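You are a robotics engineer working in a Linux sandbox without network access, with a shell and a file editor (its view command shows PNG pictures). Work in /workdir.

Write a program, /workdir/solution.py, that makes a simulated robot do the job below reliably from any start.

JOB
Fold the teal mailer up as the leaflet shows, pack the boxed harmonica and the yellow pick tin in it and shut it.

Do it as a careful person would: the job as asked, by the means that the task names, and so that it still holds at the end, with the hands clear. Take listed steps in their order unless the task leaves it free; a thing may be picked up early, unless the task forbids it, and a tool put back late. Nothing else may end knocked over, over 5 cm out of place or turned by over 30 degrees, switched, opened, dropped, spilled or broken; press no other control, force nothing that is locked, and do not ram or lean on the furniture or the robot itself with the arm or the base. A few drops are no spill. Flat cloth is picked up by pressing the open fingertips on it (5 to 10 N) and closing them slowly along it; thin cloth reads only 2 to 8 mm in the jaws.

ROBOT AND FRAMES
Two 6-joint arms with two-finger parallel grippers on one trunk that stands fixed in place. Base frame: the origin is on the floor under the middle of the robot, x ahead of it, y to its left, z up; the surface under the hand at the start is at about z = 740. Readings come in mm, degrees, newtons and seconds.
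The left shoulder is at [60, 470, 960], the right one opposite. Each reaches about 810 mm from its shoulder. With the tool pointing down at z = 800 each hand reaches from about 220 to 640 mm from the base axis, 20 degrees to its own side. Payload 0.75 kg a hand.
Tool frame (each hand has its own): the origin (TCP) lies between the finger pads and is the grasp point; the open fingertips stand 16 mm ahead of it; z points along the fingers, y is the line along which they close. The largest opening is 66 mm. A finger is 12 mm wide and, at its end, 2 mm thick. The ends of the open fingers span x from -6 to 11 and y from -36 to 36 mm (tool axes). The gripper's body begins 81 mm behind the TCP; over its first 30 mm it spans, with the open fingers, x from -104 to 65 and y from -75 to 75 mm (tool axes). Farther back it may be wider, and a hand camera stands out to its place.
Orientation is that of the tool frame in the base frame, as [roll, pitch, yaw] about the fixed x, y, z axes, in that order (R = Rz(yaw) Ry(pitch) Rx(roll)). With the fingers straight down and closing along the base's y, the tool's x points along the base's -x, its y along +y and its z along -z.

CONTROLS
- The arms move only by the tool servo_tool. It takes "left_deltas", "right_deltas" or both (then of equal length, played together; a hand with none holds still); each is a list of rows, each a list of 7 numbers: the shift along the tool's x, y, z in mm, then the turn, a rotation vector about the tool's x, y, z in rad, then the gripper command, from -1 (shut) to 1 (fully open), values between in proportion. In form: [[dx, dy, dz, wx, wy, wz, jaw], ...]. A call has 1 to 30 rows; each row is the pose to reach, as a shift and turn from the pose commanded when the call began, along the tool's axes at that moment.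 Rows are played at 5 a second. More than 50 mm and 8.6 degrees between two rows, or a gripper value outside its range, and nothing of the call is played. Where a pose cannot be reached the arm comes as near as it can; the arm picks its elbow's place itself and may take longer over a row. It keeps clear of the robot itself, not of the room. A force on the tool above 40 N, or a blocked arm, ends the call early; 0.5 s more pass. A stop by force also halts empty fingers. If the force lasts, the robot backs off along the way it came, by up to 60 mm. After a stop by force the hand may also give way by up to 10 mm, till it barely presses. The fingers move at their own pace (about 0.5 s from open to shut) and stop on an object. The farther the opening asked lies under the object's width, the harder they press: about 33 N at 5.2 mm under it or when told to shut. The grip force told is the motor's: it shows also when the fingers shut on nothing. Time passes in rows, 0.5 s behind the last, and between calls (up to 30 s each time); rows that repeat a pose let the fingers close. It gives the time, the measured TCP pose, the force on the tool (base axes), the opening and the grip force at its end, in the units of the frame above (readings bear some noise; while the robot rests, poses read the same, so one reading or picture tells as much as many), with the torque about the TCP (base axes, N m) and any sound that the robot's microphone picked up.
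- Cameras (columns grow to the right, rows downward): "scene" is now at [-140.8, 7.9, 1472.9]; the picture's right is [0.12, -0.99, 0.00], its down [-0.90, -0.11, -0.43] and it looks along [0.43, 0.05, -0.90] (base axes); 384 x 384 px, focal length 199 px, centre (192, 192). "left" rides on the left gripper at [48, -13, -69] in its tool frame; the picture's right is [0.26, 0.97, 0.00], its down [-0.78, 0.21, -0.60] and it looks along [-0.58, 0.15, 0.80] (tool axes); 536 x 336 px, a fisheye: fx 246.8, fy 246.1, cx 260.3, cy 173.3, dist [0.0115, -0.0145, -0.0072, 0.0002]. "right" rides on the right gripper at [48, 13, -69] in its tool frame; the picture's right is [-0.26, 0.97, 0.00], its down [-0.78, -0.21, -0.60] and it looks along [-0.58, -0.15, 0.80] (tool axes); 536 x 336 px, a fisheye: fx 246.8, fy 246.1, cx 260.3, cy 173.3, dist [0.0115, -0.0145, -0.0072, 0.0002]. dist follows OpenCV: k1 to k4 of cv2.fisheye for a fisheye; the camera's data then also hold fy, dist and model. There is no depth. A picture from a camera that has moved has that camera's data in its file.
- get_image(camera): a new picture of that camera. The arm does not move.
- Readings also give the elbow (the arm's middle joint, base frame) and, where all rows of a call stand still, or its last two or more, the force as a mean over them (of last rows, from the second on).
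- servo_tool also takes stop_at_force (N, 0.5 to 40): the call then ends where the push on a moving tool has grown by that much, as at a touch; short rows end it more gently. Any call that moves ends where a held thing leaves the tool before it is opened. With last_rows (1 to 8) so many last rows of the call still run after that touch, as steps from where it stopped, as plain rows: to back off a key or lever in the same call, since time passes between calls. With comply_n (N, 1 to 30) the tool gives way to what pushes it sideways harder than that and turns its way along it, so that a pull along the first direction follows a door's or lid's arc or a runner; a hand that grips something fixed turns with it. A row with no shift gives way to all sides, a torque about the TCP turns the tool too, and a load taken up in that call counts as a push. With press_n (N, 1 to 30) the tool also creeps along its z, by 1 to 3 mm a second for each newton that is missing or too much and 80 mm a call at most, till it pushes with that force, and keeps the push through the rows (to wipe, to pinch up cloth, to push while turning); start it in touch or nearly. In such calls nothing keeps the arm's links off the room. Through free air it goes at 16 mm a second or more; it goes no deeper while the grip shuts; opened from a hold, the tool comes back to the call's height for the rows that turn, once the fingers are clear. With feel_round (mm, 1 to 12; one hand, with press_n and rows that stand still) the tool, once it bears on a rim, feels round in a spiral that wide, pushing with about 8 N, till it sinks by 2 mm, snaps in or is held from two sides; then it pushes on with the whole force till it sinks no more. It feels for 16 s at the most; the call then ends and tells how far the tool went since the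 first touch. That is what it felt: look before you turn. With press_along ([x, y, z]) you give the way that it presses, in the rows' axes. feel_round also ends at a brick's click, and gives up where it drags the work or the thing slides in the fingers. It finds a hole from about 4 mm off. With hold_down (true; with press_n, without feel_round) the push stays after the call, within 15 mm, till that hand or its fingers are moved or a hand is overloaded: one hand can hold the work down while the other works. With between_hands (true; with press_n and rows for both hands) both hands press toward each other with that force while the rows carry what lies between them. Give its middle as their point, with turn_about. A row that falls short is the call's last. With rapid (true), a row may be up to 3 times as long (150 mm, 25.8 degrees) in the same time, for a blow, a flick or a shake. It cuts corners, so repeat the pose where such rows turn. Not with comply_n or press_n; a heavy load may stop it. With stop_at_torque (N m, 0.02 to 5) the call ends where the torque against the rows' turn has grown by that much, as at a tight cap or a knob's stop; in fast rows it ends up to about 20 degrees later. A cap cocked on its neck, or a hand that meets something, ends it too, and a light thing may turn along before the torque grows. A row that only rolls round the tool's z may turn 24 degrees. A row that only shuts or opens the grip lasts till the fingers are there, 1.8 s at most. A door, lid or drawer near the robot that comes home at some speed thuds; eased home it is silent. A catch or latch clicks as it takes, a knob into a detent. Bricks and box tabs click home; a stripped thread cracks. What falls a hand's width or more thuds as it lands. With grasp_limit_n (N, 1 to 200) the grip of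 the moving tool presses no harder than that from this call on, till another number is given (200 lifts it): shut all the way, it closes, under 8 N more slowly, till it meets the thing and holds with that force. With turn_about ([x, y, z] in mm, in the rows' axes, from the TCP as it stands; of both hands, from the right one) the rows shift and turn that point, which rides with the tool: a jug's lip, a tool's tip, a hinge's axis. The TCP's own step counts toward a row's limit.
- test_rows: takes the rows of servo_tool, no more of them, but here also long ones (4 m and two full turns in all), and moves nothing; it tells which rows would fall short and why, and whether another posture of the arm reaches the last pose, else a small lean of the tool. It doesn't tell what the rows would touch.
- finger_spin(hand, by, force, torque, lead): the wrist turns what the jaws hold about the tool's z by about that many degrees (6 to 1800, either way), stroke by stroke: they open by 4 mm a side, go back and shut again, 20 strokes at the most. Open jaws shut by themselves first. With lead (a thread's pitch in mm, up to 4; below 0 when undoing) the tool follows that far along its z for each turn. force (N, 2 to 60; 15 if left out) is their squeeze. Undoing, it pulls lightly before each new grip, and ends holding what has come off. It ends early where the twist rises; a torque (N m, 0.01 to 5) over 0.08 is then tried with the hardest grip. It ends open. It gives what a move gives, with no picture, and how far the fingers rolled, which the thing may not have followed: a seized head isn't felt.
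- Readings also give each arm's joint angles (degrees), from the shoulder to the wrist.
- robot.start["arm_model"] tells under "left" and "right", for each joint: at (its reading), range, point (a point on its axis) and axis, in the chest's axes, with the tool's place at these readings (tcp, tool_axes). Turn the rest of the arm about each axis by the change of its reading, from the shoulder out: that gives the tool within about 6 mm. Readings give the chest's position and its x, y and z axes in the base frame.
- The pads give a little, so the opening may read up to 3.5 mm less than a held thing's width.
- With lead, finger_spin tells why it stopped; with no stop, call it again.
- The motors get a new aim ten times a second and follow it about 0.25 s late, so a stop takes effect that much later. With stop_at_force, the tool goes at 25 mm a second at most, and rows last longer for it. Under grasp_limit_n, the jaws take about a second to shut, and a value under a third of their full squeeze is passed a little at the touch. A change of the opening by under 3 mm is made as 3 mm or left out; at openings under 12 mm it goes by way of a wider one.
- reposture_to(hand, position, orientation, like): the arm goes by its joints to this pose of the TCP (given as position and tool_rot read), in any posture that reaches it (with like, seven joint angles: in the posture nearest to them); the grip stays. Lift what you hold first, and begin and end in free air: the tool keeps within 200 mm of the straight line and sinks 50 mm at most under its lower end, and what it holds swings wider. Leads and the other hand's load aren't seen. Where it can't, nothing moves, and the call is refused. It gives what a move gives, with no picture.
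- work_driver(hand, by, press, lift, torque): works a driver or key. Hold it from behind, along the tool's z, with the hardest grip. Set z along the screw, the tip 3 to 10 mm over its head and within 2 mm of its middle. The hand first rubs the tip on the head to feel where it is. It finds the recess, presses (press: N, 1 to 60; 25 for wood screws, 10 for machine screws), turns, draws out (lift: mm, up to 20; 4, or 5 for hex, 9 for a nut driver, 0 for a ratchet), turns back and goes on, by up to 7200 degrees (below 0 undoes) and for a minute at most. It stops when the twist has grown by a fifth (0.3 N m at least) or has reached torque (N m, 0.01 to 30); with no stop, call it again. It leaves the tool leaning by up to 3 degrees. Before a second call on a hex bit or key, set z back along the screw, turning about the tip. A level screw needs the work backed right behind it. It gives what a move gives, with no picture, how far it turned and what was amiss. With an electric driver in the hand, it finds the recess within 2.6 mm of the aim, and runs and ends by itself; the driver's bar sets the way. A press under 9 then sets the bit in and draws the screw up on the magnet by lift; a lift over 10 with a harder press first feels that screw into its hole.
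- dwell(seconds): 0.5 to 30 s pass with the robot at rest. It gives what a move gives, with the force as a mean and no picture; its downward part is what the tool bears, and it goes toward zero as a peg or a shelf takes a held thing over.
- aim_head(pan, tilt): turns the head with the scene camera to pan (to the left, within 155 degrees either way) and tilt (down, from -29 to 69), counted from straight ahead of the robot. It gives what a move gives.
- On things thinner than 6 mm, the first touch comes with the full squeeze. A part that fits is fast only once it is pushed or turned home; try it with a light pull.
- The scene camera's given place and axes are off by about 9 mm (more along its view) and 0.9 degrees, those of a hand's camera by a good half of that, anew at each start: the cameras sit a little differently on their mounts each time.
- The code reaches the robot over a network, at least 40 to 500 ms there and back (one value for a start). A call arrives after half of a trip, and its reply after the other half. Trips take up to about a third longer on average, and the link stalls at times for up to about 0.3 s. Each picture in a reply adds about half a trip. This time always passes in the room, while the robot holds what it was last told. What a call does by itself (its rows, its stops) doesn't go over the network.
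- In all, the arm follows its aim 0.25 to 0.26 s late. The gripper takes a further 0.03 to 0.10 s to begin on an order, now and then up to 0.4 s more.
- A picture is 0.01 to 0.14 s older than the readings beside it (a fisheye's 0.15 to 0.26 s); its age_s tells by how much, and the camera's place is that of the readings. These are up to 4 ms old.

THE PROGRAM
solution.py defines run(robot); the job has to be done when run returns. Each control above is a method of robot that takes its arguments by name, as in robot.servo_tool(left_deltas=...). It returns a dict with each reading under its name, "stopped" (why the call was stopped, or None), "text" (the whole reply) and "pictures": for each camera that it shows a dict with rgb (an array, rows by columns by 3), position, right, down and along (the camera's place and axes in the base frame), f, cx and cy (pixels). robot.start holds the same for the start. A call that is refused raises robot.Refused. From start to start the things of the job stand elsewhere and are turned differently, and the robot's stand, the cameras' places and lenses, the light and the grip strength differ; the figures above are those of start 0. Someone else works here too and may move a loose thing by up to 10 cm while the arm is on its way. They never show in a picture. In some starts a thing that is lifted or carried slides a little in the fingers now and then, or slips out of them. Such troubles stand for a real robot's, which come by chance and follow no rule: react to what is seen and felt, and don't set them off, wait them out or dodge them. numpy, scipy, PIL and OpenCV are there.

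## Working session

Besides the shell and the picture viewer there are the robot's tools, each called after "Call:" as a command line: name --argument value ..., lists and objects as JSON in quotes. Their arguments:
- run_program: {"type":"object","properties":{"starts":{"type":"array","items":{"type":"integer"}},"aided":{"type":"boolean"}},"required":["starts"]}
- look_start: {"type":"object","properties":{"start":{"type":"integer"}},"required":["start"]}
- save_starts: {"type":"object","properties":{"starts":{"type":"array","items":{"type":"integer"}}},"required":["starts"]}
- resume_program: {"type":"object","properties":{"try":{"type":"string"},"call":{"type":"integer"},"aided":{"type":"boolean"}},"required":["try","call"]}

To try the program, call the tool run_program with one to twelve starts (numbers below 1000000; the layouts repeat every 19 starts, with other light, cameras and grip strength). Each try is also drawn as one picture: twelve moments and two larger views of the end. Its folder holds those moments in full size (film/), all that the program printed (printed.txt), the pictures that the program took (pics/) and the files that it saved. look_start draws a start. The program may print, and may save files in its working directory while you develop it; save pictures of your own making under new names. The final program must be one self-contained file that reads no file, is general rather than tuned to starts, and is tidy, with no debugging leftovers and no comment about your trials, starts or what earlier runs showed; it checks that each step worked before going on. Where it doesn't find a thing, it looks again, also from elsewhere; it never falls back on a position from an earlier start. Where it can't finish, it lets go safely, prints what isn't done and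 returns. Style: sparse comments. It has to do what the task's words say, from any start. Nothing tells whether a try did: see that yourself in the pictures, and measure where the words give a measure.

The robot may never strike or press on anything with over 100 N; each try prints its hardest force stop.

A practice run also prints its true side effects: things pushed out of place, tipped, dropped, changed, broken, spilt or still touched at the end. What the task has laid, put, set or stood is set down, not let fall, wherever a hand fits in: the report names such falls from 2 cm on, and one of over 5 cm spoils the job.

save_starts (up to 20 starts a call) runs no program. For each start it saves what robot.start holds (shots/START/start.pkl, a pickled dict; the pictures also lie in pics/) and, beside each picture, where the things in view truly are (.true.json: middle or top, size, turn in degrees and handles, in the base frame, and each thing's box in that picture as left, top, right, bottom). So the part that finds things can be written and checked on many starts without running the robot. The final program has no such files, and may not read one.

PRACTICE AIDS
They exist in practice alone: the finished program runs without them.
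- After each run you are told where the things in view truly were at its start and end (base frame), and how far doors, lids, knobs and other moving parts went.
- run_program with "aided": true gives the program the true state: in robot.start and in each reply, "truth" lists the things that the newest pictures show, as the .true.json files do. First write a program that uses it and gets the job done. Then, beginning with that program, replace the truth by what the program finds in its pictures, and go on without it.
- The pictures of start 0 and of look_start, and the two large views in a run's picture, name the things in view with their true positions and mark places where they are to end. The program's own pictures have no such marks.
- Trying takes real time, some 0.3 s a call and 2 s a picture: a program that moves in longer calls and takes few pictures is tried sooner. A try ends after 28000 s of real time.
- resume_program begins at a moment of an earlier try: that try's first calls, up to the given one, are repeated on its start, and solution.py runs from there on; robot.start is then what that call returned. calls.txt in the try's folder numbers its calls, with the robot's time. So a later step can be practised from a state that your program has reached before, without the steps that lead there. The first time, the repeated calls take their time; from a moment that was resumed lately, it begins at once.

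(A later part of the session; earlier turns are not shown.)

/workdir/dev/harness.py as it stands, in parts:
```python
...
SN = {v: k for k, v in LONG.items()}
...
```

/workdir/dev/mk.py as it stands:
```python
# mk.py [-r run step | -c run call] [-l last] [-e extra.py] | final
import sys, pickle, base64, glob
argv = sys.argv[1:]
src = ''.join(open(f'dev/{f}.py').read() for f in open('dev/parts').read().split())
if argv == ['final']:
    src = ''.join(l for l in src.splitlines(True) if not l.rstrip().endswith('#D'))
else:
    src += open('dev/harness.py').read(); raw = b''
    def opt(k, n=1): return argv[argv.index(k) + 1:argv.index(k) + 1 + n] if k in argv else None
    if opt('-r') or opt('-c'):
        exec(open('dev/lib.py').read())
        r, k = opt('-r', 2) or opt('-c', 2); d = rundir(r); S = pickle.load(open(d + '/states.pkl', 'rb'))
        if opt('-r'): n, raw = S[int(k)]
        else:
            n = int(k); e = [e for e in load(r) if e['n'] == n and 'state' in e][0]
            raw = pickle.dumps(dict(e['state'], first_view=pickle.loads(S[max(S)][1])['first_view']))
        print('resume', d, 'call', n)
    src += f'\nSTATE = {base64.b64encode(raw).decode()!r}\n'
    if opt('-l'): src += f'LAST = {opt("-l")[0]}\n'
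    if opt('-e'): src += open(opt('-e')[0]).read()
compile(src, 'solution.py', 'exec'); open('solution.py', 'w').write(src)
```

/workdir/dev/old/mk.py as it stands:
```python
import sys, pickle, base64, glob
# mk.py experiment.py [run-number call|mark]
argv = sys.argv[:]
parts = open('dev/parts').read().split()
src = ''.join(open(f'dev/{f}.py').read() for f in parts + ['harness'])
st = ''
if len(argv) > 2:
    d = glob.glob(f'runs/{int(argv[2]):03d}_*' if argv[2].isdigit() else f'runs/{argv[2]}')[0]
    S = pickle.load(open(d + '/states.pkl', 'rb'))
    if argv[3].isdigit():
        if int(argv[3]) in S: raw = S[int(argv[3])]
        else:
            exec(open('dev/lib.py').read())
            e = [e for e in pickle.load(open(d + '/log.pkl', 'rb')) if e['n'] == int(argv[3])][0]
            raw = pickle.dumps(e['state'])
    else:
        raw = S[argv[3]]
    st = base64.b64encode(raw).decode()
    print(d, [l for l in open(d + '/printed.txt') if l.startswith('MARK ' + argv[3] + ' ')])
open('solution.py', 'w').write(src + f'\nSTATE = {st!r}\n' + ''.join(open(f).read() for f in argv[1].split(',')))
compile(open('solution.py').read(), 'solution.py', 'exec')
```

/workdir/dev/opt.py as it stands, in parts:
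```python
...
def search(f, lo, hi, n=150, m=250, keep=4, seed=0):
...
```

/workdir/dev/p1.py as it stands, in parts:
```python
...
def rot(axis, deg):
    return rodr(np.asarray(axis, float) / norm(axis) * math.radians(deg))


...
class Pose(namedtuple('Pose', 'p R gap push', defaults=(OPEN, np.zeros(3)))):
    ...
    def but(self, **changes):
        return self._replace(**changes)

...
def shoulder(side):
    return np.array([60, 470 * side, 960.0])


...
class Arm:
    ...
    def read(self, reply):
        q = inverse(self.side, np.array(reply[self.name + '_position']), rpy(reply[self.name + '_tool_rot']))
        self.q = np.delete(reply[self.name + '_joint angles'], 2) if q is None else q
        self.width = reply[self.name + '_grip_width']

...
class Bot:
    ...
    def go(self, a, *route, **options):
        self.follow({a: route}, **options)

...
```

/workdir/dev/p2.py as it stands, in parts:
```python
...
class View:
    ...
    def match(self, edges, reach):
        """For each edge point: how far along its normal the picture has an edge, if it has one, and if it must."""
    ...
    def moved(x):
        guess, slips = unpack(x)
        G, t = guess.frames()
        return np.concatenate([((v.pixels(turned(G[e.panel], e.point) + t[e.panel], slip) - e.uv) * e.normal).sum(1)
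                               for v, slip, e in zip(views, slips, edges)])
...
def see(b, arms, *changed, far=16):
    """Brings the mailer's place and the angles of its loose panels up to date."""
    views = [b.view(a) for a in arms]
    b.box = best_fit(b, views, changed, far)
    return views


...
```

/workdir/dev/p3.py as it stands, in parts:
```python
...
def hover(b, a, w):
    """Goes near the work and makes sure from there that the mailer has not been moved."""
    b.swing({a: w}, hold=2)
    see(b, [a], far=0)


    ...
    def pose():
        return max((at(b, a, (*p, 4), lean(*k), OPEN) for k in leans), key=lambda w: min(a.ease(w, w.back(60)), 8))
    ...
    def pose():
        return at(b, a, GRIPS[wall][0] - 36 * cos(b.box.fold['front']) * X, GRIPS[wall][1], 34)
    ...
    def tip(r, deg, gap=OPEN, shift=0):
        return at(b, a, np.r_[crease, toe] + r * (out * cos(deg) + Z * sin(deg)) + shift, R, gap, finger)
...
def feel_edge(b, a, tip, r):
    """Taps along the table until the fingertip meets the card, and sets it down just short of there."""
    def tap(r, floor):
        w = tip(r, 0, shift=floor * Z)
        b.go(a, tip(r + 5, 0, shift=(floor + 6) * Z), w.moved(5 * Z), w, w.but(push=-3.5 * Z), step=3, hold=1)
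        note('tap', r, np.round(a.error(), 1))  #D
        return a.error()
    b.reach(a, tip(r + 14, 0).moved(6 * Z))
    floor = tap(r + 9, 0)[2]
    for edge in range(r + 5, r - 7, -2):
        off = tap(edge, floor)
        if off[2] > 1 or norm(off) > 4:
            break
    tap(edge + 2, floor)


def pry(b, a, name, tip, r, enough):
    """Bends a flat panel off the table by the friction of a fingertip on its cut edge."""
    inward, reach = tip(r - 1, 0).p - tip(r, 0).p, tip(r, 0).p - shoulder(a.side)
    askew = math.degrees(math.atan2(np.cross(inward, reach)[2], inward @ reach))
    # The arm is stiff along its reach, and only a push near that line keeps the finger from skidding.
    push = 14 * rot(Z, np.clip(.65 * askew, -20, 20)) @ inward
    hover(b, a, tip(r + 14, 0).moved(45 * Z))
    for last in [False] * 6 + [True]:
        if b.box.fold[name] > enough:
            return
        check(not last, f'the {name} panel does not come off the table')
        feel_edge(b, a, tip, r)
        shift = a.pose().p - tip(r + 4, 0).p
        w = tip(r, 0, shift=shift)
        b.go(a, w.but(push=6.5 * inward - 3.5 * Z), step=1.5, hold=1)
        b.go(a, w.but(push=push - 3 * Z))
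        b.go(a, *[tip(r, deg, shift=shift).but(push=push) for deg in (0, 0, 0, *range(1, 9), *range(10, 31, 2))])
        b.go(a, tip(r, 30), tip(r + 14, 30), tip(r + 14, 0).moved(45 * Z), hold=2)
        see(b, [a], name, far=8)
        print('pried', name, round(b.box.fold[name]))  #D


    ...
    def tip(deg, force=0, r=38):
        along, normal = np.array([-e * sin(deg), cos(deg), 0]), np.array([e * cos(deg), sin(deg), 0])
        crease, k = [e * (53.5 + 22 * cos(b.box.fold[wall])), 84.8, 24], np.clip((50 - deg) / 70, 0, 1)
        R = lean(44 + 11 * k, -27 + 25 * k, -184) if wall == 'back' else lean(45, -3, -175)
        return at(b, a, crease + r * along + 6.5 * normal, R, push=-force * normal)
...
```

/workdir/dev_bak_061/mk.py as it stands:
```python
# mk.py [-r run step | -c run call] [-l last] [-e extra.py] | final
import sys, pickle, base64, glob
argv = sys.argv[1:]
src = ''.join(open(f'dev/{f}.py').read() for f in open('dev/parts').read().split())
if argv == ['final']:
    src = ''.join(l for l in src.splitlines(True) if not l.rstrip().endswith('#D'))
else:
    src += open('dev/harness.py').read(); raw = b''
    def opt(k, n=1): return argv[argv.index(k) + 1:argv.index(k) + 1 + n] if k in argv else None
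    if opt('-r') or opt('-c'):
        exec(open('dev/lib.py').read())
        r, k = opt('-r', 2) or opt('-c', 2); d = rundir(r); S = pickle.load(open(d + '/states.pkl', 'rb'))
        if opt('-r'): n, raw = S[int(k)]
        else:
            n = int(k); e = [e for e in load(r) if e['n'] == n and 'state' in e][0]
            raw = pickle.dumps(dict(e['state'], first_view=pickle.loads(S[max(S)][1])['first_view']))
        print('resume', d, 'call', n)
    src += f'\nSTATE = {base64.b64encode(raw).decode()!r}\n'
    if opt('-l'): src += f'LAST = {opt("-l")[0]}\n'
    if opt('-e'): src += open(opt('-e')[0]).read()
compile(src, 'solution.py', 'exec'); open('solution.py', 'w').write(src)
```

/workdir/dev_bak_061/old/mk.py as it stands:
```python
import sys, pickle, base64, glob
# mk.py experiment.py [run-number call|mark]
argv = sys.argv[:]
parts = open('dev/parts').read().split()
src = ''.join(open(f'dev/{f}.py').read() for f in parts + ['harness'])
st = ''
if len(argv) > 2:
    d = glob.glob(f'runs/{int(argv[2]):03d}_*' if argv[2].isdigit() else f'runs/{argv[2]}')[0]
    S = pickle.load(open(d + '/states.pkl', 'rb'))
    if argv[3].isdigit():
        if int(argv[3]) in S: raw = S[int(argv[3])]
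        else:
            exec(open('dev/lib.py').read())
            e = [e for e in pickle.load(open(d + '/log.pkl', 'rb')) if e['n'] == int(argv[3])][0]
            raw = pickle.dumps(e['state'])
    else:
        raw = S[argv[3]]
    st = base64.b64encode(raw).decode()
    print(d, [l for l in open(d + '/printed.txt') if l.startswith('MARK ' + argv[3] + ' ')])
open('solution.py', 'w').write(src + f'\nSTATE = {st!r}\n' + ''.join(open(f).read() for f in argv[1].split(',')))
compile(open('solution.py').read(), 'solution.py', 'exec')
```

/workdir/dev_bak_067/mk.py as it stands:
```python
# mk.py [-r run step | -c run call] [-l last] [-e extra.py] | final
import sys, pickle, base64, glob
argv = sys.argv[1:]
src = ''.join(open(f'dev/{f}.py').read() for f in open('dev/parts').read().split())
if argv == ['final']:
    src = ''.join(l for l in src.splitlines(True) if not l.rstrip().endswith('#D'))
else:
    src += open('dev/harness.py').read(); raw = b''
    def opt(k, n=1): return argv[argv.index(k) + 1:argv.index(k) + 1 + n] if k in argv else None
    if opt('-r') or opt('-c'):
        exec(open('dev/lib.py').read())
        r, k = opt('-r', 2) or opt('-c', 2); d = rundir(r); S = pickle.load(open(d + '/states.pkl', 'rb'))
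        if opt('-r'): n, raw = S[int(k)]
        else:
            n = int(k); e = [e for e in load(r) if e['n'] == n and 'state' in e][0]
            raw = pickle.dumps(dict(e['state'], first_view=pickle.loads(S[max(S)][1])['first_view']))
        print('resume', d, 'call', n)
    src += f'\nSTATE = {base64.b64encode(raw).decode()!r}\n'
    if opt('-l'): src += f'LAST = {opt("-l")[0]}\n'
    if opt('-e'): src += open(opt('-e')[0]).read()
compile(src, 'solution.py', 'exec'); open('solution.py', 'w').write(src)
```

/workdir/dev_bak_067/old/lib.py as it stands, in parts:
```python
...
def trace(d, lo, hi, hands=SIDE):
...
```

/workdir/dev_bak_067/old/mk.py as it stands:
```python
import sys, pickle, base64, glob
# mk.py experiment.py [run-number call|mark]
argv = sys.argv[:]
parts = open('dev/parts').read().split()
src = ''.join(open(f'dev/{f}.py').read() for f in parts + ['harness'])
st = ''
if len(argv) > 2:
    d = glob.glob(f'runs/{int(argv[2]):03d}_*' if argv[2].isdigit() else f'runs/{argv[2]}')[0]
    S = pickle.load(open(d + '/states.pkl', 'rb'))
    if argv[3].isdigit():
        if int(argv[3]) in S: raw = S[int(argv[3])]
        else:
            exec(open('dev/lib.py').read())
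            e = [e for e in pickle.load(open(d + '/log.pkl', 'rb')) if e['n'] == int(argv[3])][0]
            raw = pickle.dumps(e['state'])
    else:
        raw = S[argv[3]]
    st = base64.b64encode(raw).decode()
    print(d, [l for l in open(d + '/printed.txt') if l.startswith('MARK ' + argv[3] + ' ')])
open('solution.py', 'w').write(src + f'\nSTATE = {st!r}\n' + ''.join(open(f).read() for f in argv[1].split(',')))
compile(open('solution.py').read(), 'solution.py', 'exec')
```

```bash
cd /workdir && cat > dev/tp.py <<'EOF'
import sys, re
for d in sys.argv[1:]:
    print(d); out = []
    for l in open(f'runs/{d}/trace.txt'):
        if '# tap' in l:
            r, e = re.match(r'\s*# tap (\d+) \[(.*)\]', l).groups(); e = [float(x) for x in e.split()]
            out.append(f'{r}:{(e[0]**2+e[1]**2)**.5:.1f}/{e[2]:.1f}')
        elif ' pry:' in l and 'pic' not in l:
            m = re.search(r' e([-\d,]+)', l); f = re.search(r' (F|Lbe|Rbe)=(-?\d+)', l); bx = re.search(r'box=(-?\d+/-?\d+)', l)
            out.append('e' + (m[1] if m else '') + (f'[{f[2]}]' if f else '') + (f'b{bx[1]}' if bx else ''))
        elif '# see' in l and 'far8' in l and out:
            print('  ', *out); out = []
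EOF
python3 dev/tp.py 072_start45 072_start21 072_start29 072_start33 072_start34 072_start28
```

```text
072_start45
   70:0.3/2.0 66:0.3/-0.2 64:0.2/-0.1 62:0.3/-0.2 60:0.6/2.3 62:0.3/2.1 e8,4,5 e16,3,8 e16,2,11b347/9 e2,0,0
   70:0.5/1.9 66:0.7/-0.0 64:0.1/0.1 62:0.7/2.2 64:0.5/-0.2 e-1,1,0 e4,1,3[1]b351/6 e6,1,2[31]b352/4 e3,-1,-1[10]
   58:0.9/-0.1 54:0.9/-0.1 52:0.7/-0.2 50:1.4/-0.1 48:1.0/1.5 50:1.3/-0.1 e0,2,1 e1,3,1 e3,13,12b354/2 e-2,0,0
   58:0.6/-0.1 54:1.4/-0.1 52:0.4/-0.1 50:1.0/0.0 48:1.2/1.5 50:0.0/-0.1 e-1,2,1 e-1,3,0 e2,13,12 e-1,0,0
   58:0.9/-0.4 54:0.3/0.3 52:1.4/0.3 50:0.7/0.0 48:0.8/2.5 50:1.5/0.0 e-2,3,1 e-1,3,1b354/2 e3,13,12 e-1,0,0
   58:1.3/-0.2 54:0.8/-0.0 52:1.7/-0.0 50:0.6/0.1 48:0.6/2.1 50:0.7/-0.0 e-1,2,0 e0,2,1b355/2 e3,13,12[1] e-1,0,1
   58:0.6/-0.4 54:1.3/0.0 52:0.9/-0.2 50:1.1/-0.2 48:1.1/1.6 50:0.9/-0.0 e-1,2,1 e-1,2,1 e1,11,13[48] e-2,0,-1[21]
072_start21
   70:0.6/1.4 66:1.3/0.1 64:1.3/0.5 62:0.5/2.5 64:1.1/0.2 e-1,1,0 e1,2,0b350/17 e17,2,12[3]b352/15 e0,-1,-1
   70:1.0/1.6 66:0.7/0.2 64:0.6/0.1 62:1.5/-0.1 60:3.5/-0.3 58:4.7/-0.4 60:3.1/-0.1 e-2,1,0 e2,2,0b354/13 e4,2,5[35] e1,-2,-1[14]
   58:0.4/1.4 54:0.8/-0.2 52:0.1/-0.1 50:0.3/0.0 48:1.1/1.7 50:0.8/0.0 e-2,3,1 e-1,4,0 e1,15,10[1]b355/14 e-2,1,-1
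   58:0.6/1.3 54:0.7/-0.0 52:0.9/-0.1 50:0.8/0.0 48:1.4/2.0 50:1.3/0.1 e1,3,0 e1,4,0 e1,11,9[44]b356/15 e0,2,0[18]
072_start29
   70:0.9/2.1 66:1.2/0.6 64:1.2/0.2 62:0.8/0.2 60:1.4/2.5 62:1.0/0.2 e0,2,1 e4,2,2[2]b358/19 e6,2,5[35] e0,-1,-1[12]
   58:1.0/1.1 54:0.6/0.1 52:0.9/0.2 50:1.8/1.7 52:0.7/1.5 e-1,-2,0 e1,8,6b359/19 e3,14,14 e-1,0,0
   58:0.4/1.2 54:0.6/0.1 52:0.5/1.8 54:1.0/-0.1 e2,-3,0 e4,1,1b361/22 e4,15,14[4]b362/24 e-1,3,0
   58:0.7/1.3 54:0.3/-0.0 52:0.5/1.2 54:1.0/-0.0 e3,1,0[10] e5,10,8[25] e5,13,11[57] e1,0,-1[27]
072_start33
   70:0.6/2.1 66:0.5/-0.1 64:0.6/0.1 62:0.6/2.3 64:1.8/2.5 e7,-3,5 e16,-3,9 e16,-1,13 e2,0,1
   70:0.9/2.1 66:0.9/-0.2 64:0.6/-0.5 62:0.6/2.4 64:0.9/-0.4 e-2,2,0 e2,1,1b353/-15 e5,1,6[36] e2,1,1[12]
   58:1.0/1.3 54:0.1/-0.0 52:0.6/-0.0 50:1.0/-0.1 48:0.9/1.4 50:1.1/0.1 e-2,1,0 e0,-1,1[1]b355/-17 e2,-15,12b356/-17 e0,-1,0
   58:1.3/1.5 54:0.4/-0.3 52:0.6/-0.1 50:1.2/-0.4 48:0.8/1.1 50:0.5/-0.1 e3,-4,3[13] e4,-12,7[23] e4,-13,9[53] e0,-2,-1[24]
072_start34
   70:0.4/0.2 66:1.4/-0.2 64:1.3/-0.2 62:1.9/-0.3 60:2.6/-0.3 58:1.0/2.5 60:1.4/1.9 e5,-3,4 e14,-3,9 e14,-4,11 e1,1,1
   70:0.3/0.0 66:1.4/0.2 64:1.2/0.1 62:1.3/0.0 60:1.5/2.6 62:1.6/-0.1 e-3,-1,0 e2,-2,1b356/-21 e5,-2,4[34]b356/-20 e1,0,0[11]
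   58:0.4/1.1 54:0.4/-0.1 52:0.3/0.0 50:0.3/-0.2 48:0.4/2.4 50:0.4/0.2 e-1,1,0 e1,0,0 e2,-14,17[54]b358/-19 e-1,-2,-1[25]
072_start28
   70:0.8/1.3 66:1.2/-0.0 64:0.9/0.0 62:1.7/0.2 60:0.8/0.1 58:0.3/2.2 60:0.5/-0.1 e-1,3,0 e3,2,1b352/-19 e5,2,3[33] e0,-1,-2[11]
   58:1.1/2.2 54:0.7/0.1 52:1.4/-0.2 50:0.8/2.4 52:1.0/0.1 e1,1,1 e1,0,1b355/-17 e3,-14,12b355/-17 e2,-2,-1
   58:0.2/2.0 54:0.5/0.3 52:1.3/0.2 50:2.1/2.8 52:0.6/0.4 e0,1,1 e0,1,1 e1,-11,15[47]b357/-18 e0,-2,0[21]
```

```bash
cd /workdir && python3 - <<'EOF'
s = open('dev/p3.py').read()
s = s.replace("""    tap(edge + 2, floor)
""", """    for back in (2, 3, 4, 5):
        if tap(edge + back, floor)[2] < .9:
            break
""")
open('dev/p3.py', 'w').write(s)
EOF
cat > dev/x_var.py <<'EOF'

_pry = pry
VARS = [dict(), dict(over=6.5), dict(over=2), dict(turn=-8), dict(turn=8), dict(F=18), dict(fast=1), dict(down=2)]
def pry(b, a, name, tip, r, enough):
    if name == 'front': return _pry(b, a, name, tip, r, enough)
    inward, reach = tip(r - 1, 0).p - tip(r, 0).p, tip(r, 0).p - shoulder(a.side)
    askew = math.degrees(math.atan2(np.cross(inward, reach)[2], inward @ reach))
    print('askew', round(askew))
    hover(b, a, tip(r + 14, 0).moved(45 * Z))
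    for v in VARS * 3:
        push = v.get('F', 14) * rot(Z, np.clip(.65 * askew, -20, 20) + v.get('turn', 0) * np.sign(askew)) @ inward
        if b.T.get(SN[name], 0) > 1.5: print('residual'); break
        feel_edge(b, a, tip, r)
        shift = a.pose().p - tip(r + v.get('over', 4), 0).p
        w = tip(r, 0, shift=shift)
        b.go(a, w.but(push=6.5 * inward - 3.5 * Z), step=1.5, hold=1)
        b.go(a, w.but(push=push - (3 + v.get('down', 0)) * Z))
        out = []
        def tell():
            e = a.pose().p - w.p
            out.append(f'{e @ inward:.1f}/{e[2]:.1f}[{b.T.get(SN[name], 0):.1f}]')
        tell()
        b.go(a, *[tip(r, deg, shift=shift).but(push=push) for deg in ((2, 4) if v.get('fast') else (0, 0, 0, 1, 2, 3, 4))]); tell()
        b.go(a, tip(r + 3, 4, shift=shift), tip(r + 14, 10), tip(r + 14, 0).moved(45 * Z), hold=2)
        see(b, [a], name, far=8)
        print(v, *out, f'{b.T.get(SN[name], 0):.1f}')
    raise KeyError
EOF
python3 dev/mk.py -r 068_start45 2 -l 2 -e dev/x_var.py
```

```text
resume runs/068_start45 call 82
```

Call:
resume_program --try "068_start45" --call 82 --aided true

```text
start 45: the program ran to its end; ended at 1802 s after 848 calls; force stops 0; side effects: fan box is still touched; picture: runs/073_start45/film.png
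truly, at the start (base frame, mm): teal mailer middle [336.0, -39.0, 741.0], turned -121.0 degrees; boxed harmonica middle [434.0, 366.0, 750.0], turned 48.0 degrees; teal mailer inside top [340.0, -41.0, 743.0], turned -121.0 degrees; yellow pick tin middle [335.0, -280.0, 748.0], turned -90.0 degrees; teal mailer left front ear middle [322.0, 96.0, 741.0], turned to -0.0 degrees (shut 90.0, open 0.0); teal mailer right back ear middle [351.0, -175.0, 741.0], turned to 0.0 degrees (shut 90.0, open 0.0); teal mailer right outer wall middle [275.0, -141.0, 741.0], turned to -0.0 degrees (shut 90.0, open 0.0); teal mailer right wall top middle [257.0, -170.0, 741.0], turned to 0.0 degrees (shut 90.0, open 0.0); teal mailer left outer wall middle [398.0, 63.0, 741.0], turned to -0.0 degrees (shut 90.0, open 0.0); teal mailer left wall top middle [415.0, 92.0, 741.0], turned to 0.0 degrees (shut 90.0, open 0.0); teal mailer left inner wall middle [433.0, 120.0, 741.0], turned to 0.0 degrees (shut 90.0, open 0.0); teal mailer back wall middle [408.0, -83.0, 741.0], turned to -0.0 degrees (shut 90.0, open 0.0); teal mailer right inner wall middle [240.0, -198.0, 741.0], turned to 0.0 degrees (shut 90.0, open 0.0); teal mailer right lid wing middle [428.0, -210.0, 741.0], turned to 0.0 degrees (shut 90.0, open 0.0); teal mailer right front ear middle [210.0, -89.0, 741.0], turned to -0.0 degrees (shut 90.0, open 0.0); teal mailer front wall middle [265.0, 4.0, 741.0], turned to 0.0 degrees (shut 90.0, open 0.0)
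truly, at the end (base frame, mm): teal mailer middle [366.0, 15.0, 741.0], turned -133.0 degrees; boxed harmonica middle [434.0, 366.0, 750.0], turned 48.0 degrees; teal mailer inside top [369.0, 12.0, 743.0], turned -133.0 degrees; yellow pick tin middle [335.0, -280.0, 748.0], turned -90.0 degrees; teal mailer left back ear middle [500.0, 37.0, 742.0], turned to 0.0 degrees (shut 90.0, open 0.0); teal mailer back wall middle [427.0, -43.0, 741.0], turned to 0.0 degrees (shut 90.0, open 0.0); teal mailer right back ear middle [351.0, -121.0, 742.0], turned to 1.2 degrees (shut 90.0, open 0.0); teal mailer left outer wall middle [448.0, 101.0, 742.0], turned to 0.0 degrees (shut 90.0, open 0.0); teal mailer left lid wing middle [555.0, -28.0, 742.0], turned to 0.0 degrees (shut 90.0, open 0.0); teal mailer right lid wing middle [418.0, -172.0, 742.0], turned to 0.0 degrees (shut 90.0, open 0.0); teal mailer lid middle [486.0, -100.0, 742.0], turned to -0.0 degrees (shut 90.0, open 0.0); teal mailer left wall top middle [471.0, 126.0, 742.0], turned to -0.0 degrees (shut 90.0, open 0.0); teal mailer right outer wall middle [284.0, -71.0, 742.0], turned to 0.1 degrees (shut 90.0, open 0.0); teal mailer right wall top middle [260.0, -96.0, 742.0], turned to -0.1 degrees (shut 90.0, open 0.0); teal mailer right inner wall middle [238.0, -120.0, 742.0], turned to -0.0 degrees (shut 90.0, open 0.0); teal mailer front wall middle [326.0, 53.0, 772.0], turned to 86.9 degrees (shut 90.0, open 0.0)
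truly, parts that move: teal mailer left front ear turns from 90 (shut) to 0 (open) degrees: -0 at the start, -17.6 to -0 on the way, -17.3 at the end; teal mailer right back ear turns from 90 (shut) to 0 (open) degrees: 0 at the start, -0.1 to 7.6 on the way, 1.2 at the end; teal mailer right outer wall turns from 90 (shut) to 0 (open) degrees: -0 at the start, -0 to 0.1 on the way, 0.1 at the end; teal mailer right wall top turns from 90 (shut) to 0 (open) degrees: 0 at the start, -0.1 to 0 on the way, -0.1 at the end; teal mailer left outer wall turns from 90 (shut) to 0 (open) degrees: -0 at the start, -0 to 0.1 on the way, 0 at the end; teal mailer left wall top turns from 90 (shut) to 0 (open) degrees: 0 at the start, 0 to 0 on the way, -0 at the end; teal mailer left inner wall turns from 90 (shut) to 0 (open) degrees: 0 at the start, 0 to 0 on the way, -0 at the end; teal mailer back wall turns from 90 (shut) to 0 (open) degrees: -0 at the start, -0 to -0 on the way, 0 at the end
Trying to raise the back wall: a path is out of reach
 at call 267
askew 14
{} 3.6/1.7[0.7] 4.1/5.5[5.0] 0.8
{'over': 6.5} 2.9/1.4[0.7] 3.4/5.5[5.6] 0.7
{'over': 2} 1.7/1.4[0.8] 2.3/3.2[3.1] 1.2
{'turn': -8} 2.6/0.8[-0.0] 4.4/4.7[4.3] 0.8
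{'turn': 8} 1.7/0.4[-0.0] 1.9/2.6[2.4] 1.3
{'F': 18} 3.6/1.2[0.9] 4.7/5.0[5.2] 0.7
{'fast': 1} 1.6/0.8[0.4] 2.3/2.6[2.7] 1.2
{'down': 2} 1.9/0.6[-0.0] 2.6/3.9[3.9] 1.0
{} 2.0/1.1[0.2] 2.4/5.0[4.5] 0.9
{'over': 6.5} 4.1/1.1[0.3] 4.1/4.4[4.4] 0.9
{'over': 2} 1.1/0.6[0.0] 1.1/1.6[1.4] 1.4
{'turn': -8} 3.9/1.8[0.6] 14.1/14.6[-0.0] -0.0
{'turn': 8} -0.7/1.7[0.6] 0.1/4.2[3.7] 1.0
{'F': 18} 3.2/0.8[0.6] 3.8/3.9[4.1] 1.0
{'fast': 1} 1.5/0.7[0.3] 1.8/2.6[2.5] 1.2
{'down': 2} 1.5/0.6[0.0] 2.6/2.1[1.8] 1.3
{} 2.7/0.2[0.1] 3.1/3.5[3.8] 1.1
{'over': 6.5} 4.1/0.7[0.2] 4.6/3.8[3.6] 1.1
{'over': 2} 1.5/0.8[0.3] 1.8/2.4[2.3] 1.3
{'turn': -8} 2.5/1.1[0.8] 4.1/3.2[3.3] 1.2
Trying to raise the back wall: a path is out of reach
 at call 576
askew 12
{} 3.6/1.0[0.1] 4.1/4.4[4.0] 1.0
{'over': 6.5} 4.9/2.5[1.0] 13.6/15.1[-0.0] -0.0
{'over': 2} 1.7/0.3[0.3] 2.0/3.2[4.0] 1.0
{'turn': -8} 3.3/1.0[0.5] 3.7/4.5[4.3] 0.9
{'turn': 8} -0.6/1.6[0.6] 0.2/4.4[3.8] 1.0
{'F': 18} 2.8/1.4[0.9] 3.4/4.2[4.3] 0.8
{'fast': 1} 2.2/0.7[0.1] 2.6/4.0[4.0] 0.9
{'down': 2} 1.6/0.7[-0.0] 2.1/3.9[3.9] 1.0
{} 2.5/0.4[0.2] 2.7/4.2[4.5] 0.9
{'over': 6.5} 3.6/0.9[0.5] 4.0/7.7[7.6] 0.2
{'over': 2} 1.2/0.7[0.2] 1.1/2.4[2.2] 1.3
{'turn': -8} 2.6/1.2[0.8] 3.7/4.7[4.6] 0.9
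{'turn': 8} 2.2/0.7[0.4] 2.4/4.5[4.6] 0.9
{'F': 18} 3.2/1.9[1.0] 4.1/6.0[5.6] 0.3
{'fast': 1} 1.1/1.2[0.4] 1.4/3.2[3.0] 1.2
{'down': 2} 1.2/1.1[0.3] 1.7/4.1[3.8] 1.0
{} 1.4/1.1[0.3] 2.5/5.4[5.1] 0.9
{'over': 6.5} 2.7/1.2[0.5] 2.7/4.1[3.7] 1.1
{'over': 2} 0.1/1.3[0.1] 0.0/3.5[2.8] 1.4
{'turn': -8} 3.3/0.7[0.5] 5.0/6.8[7.4] 0.4
{'turn': 8} 0.9/0.6[0.2] 1.1/2.7[2.4] 1.3
{'F': 18} 2.4/0.7[0.1] 3.7/5.0[5.2] 0.8
{'fast': 1} 1.4/1.7[0.4] 1.7/3.9[3.0] 1.1
{'down': 2} 1.5/0.7[0.2] 1.7/2.4[2.2] 1.2
Traceback (most recent call last):
  File "solution.py", line 1743, in run
    try: main(b)
         ~~~~^^^
  File "solution.py", line 1739, in main
    if not attempt(b, *steps[b.step]): print('GAVE UP', b.step); return
           ~~~~~~~^^^^^^^^^^^^^^^^^^^
  File "solution.py", line 1652, in attempt
    step(b, *arguments)
    ~~~~^^^^^^^^^^^^^^^
  File "solution.py", line 1166, in raise_back
    pry(b, a, ear, tip, 49, 12)
    ~~~^^^^^^^^^^^^^^^^^^^^^^^^
  File "solution.py", line 1776, in pry
    raise KeyError
KeyError
```

```bash
cd /workdir && python3 - <<'EOF'
s = open('dev/x_var.py').read()
s = s.replace("VARS = [dict(), dict(over=6.5), dict(over=2), dict(turn=-8), dict(turn=8), dict(F=18), dict(fast=1), dict(down=2)]", "VARS = [dict(), dict(over=2), dict(turn=8), dict(F=18), dict(fast=1), dict(over=2, turn=6, F=17)]")
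s = s.replace("((2, 4) if v.get('fast') else (0, 0, 0, 1, 2, 3, 4))", "((1, 3, 5, 8, 11) if v.get('fast') else (0, 0, 0, *range(1, 9), 10, 11))")
s = s.replace("        b.go(a, tip(r + 3, 4, shift=shift), tip(r + 14, 10), tip(r + 14, 0).moved(45 * Z), hold=2)\n",
 "        b.go(a, tip(r + 3, 11, shift=shift), tip(r + 14, 15), tip(r - 8, 20), tip(r - 8, 0, shift=3 * Z).but(push=-5 * Z), tip(r + 14, 0).moved(45 * Z), step=8, hold=2)\n")
s = s.replace("> 1.5: print('residual'); break", "> 2.5: print('residual'); break").replace("VARS * 3", "VARS * 3")
s = s.replace("    print('askew', round(askew))\n", "    b.runs = getattr(b, 'runs', 0) + 1\n    if b.runs > 2: raise KeyError\n").replace("    raise KeyError\n", "    raise KeyError\n")
open('dev/x_var.py', 'w').write(s)
EOF
python3 dev/mk.py -r 068_start45 2 -l 2 -e dev/x_var.py
```

```text
resume runs/068_start45 call 82
```

Call:
resume_program --try "068_start45" --call 82 --aided true

```text
start 45: the program ran to its end; ended at 305 s after 56 calls; force stops 0; side effects: fan box is still touched; picture: runs/074_start45/film.png
truly, at the start (base frame, mm): teal mailer middle [336.0, -39.0, 741.0], turned -121.0 degrees; boxed harmonica middle [434.0, 366.0, 750.0], turned 48.0 degrees; teal mailer inside top [340.0, -41.0, 743.0], turned -121.0 degrees; yellow pick tin middle [335.0, -280.0, 748.0], turned -90.0 degrees; teal mailer left front ear middle [322.0, 96.0, 741.0], turned to -0.0 degrees (shut 90.0, open 0.0); teal mailer right back ear middle [351.0, -175.0, 741.0], turned to 0.0 degrees (shut 90.0, open 0.0); teal mailer right outer wall middle [275.0, -141.0, 741.0], turned to -0.0 degrees (shut 90.0, open 0.0); teal mailer right wall top middle [257.0, -170.0, 741.0], turned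 to 0.0 degrees (shut 90.0, open 0.0); teal mailer left outer wall middle [398.0, 63.0, 741.0], turned to -0.0 degrees (shut 90.0, open 0.0); teal mailer left wall top middle [415.0, 92.0, 741.0], turned to 0.0 degrees (shut 90.0, open 0.0); teal mailer left inner wall middle [433.0, 120.0, 741.0], turned to 0.0 degrees (shut 90.0, open 0.0); teal mailer back wall middle [408.0, -83.0, 741.0], turned to -0.0 degrees (shut 90.0, open 0.0); teal mailer right inner wall middle [240.0, -198.0, 741.0], turned to 0.0 degrees (shut 90.0, open 0.0); teal mailer right lid wing middle [428.0, -210.0, 741.0], turned to 0.0 degrees (shut 90.0, open 0.0); teal mailer right front ear middle [210.0, -89.0, 741.0], turned to -0.0 degrees (shut 90.0, open 0.0); teal mailer front wall middle [265.0, 4.0, 741.0], turned to 0.0 degrees (shut 90.0, open 0.0)
truly, at the end (base frame, mm): teal mailer middle [357.0, 4.0, 741.0], turned -137.0 degrees; boxed harmonica middle [434.0, 366.0, 750.0], turned 48.0 degrees; teal mailer inside top [360.0, 1.0, 743.0], turned -137.0 degrees; yellow pick tin middle [335.0, -280.0, 748.0], turned -90.0 degrees; teal mailer left back ear middle [493.0, 18.0, 742.0], turned to 0.1 degrees (shut 90.0, open 0.0); teal mailer back wall middle [415.0, -57.0, 741.0], turned to 0.0 degrees (shut 90.0, open 0.0); teal mailer right back ear middle [335.0, -130.0, 743.0], turned to 3.5 degrees (shut 90.0, open 0.0); teal mailer left outer wall middle [444.0, 86.0, 742.0], turned to 0.0 degrees (shut 90.0, open 0.0); teal mailer left lid wing middle [544.0, -49.0, 742.0], turned to 0.0 degrees (shut 90.0, open 0.0); teal mailer left wall top middle [468.0, 109.0, 742.0], turned to 0.0 degrees (shut 90.0, open 0.0); teal mailer lid middle [471.0, -117.0, 742.0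], turned to 0.0 degrees (shut 90.0, open 0.0); teal mailer right lid wing middle [399.0, -185.0, 742.0], turned to 0.0 degrees (shut 90.0, open 0.0); teal mailer right wall top middle [246.0, -100.0, 742.0], turned to -0.0 degrees (shut 90.0, open 0.0); teal mailer right outer wall middle [270.0, -77.0, 742.0], turned to 0.0 degrees (shut 90.0, open 0.0); teal mailer right inner wall middle [222.0, -123.0, 742.0], turned to -0.0 degrees (shut 90.0, open 0.0); teal mailer front wall middle [320.0, 44.0, 772.0], turned to 87.4 degrees (shut 90.0, open 0.0)
truly, parts that move: teal mailer left front ear turns from 90 (shut) to 0 (open) degrees: -0 at the start, -17.6 to -0 on the way, -17.6 at the end; teal mailer right back ear turns from 90 (shut) to 0 (open) degrees: 0 at the start, -0.1 to 19.6 on the way, 3.5 at the end; teal mailer right outer wall turns from 90 (shut) to 0 (open) degrees: -0 at the start, -0 to -0 on the way, 0 at the end; teal mailer right wall top turns from 90 (shut) to 0 (open) degrees: 0 at the start, 0 to 0 on the way, -0 at the end; teal mailer left outer wall turns from 90 (shut) to 0 (open) degrees: -0 at the start, -0 to -0 on the way, 0 at the end; teal mailer left wall top turns from 90 (shut) to 0 (open) degrees: 0 at the start, 0 to 0 on the way, 0 at the end; teal mailer left inner wall turns from 90 (shut) to 0 (open) degrees: 0 at the start, 0 to 0 on the way, 0 at the end; teal mailer back wall turns from 90 (shut) to 0 (open) degrees: -0 at the start, -0 to -0 on the way, 0 at the end
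{} 2.9/0.9[0.5] 4.2/11.4[12.7] -0.0
{'over': 2} 1.6/0.3[0.0] 3.9/12.2[13.6] -0.0
{'turn': 8} 2.6/1.2[0.7] 4.1/12.7[13.8] -0.0
{'F': 18} 4.0/1.1[0.9] 8.8/17.1[19.6] 3.5
residual
Traceback (most recent call last):
  File "solution.py", line 1743, in run
    try: main(b)
         ~~~~^^^
  File "solution.py", line 1739, in main
    if not attempt(b, *steps[b.step]): print('GAVE UP', b.step); return
           ~~~~~~~^^^^^^^^^^^^^^^^^^^
  File "solution.py", line 1652, in attempt
    step(b, *arguments)
    ~~~~^^^^^^^^^^^^^^^
  File "solution.py", line 1166, in raise_back
    pry(b, a, ear, tip, 49, 12)
    ~~~^^^^^^^^^^^^^^^^^^^^^^^^
  File "solution.py", line 1777, in pry
    raise KeyError
KeyError
```

```bash
cd /workdir && python3 - <<'EOF'
s = open('dev/p3.py').read()
old = """        b.go(a, *[tip(r, deg, shift=shift).but(push=push) for deg in (0, 0, 0, *range(1, 9), *range(10, 31, 2))])
"""
new = """        b.go(a, *[tip(r, deg, shift=shift).but(push=push * np.interp(deg, [3, 10, 20, 30], [1, 1.3, 1.3, 1]))
                  for deg in (0, 0, *range(15), *range(16, 31, 2))])
"""
assert old in s
open('dev/p3.py', 'w').write(s.replace(old, new))
EOF
python3 dev/mk.py -l 2
```

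```text
(no output)
```

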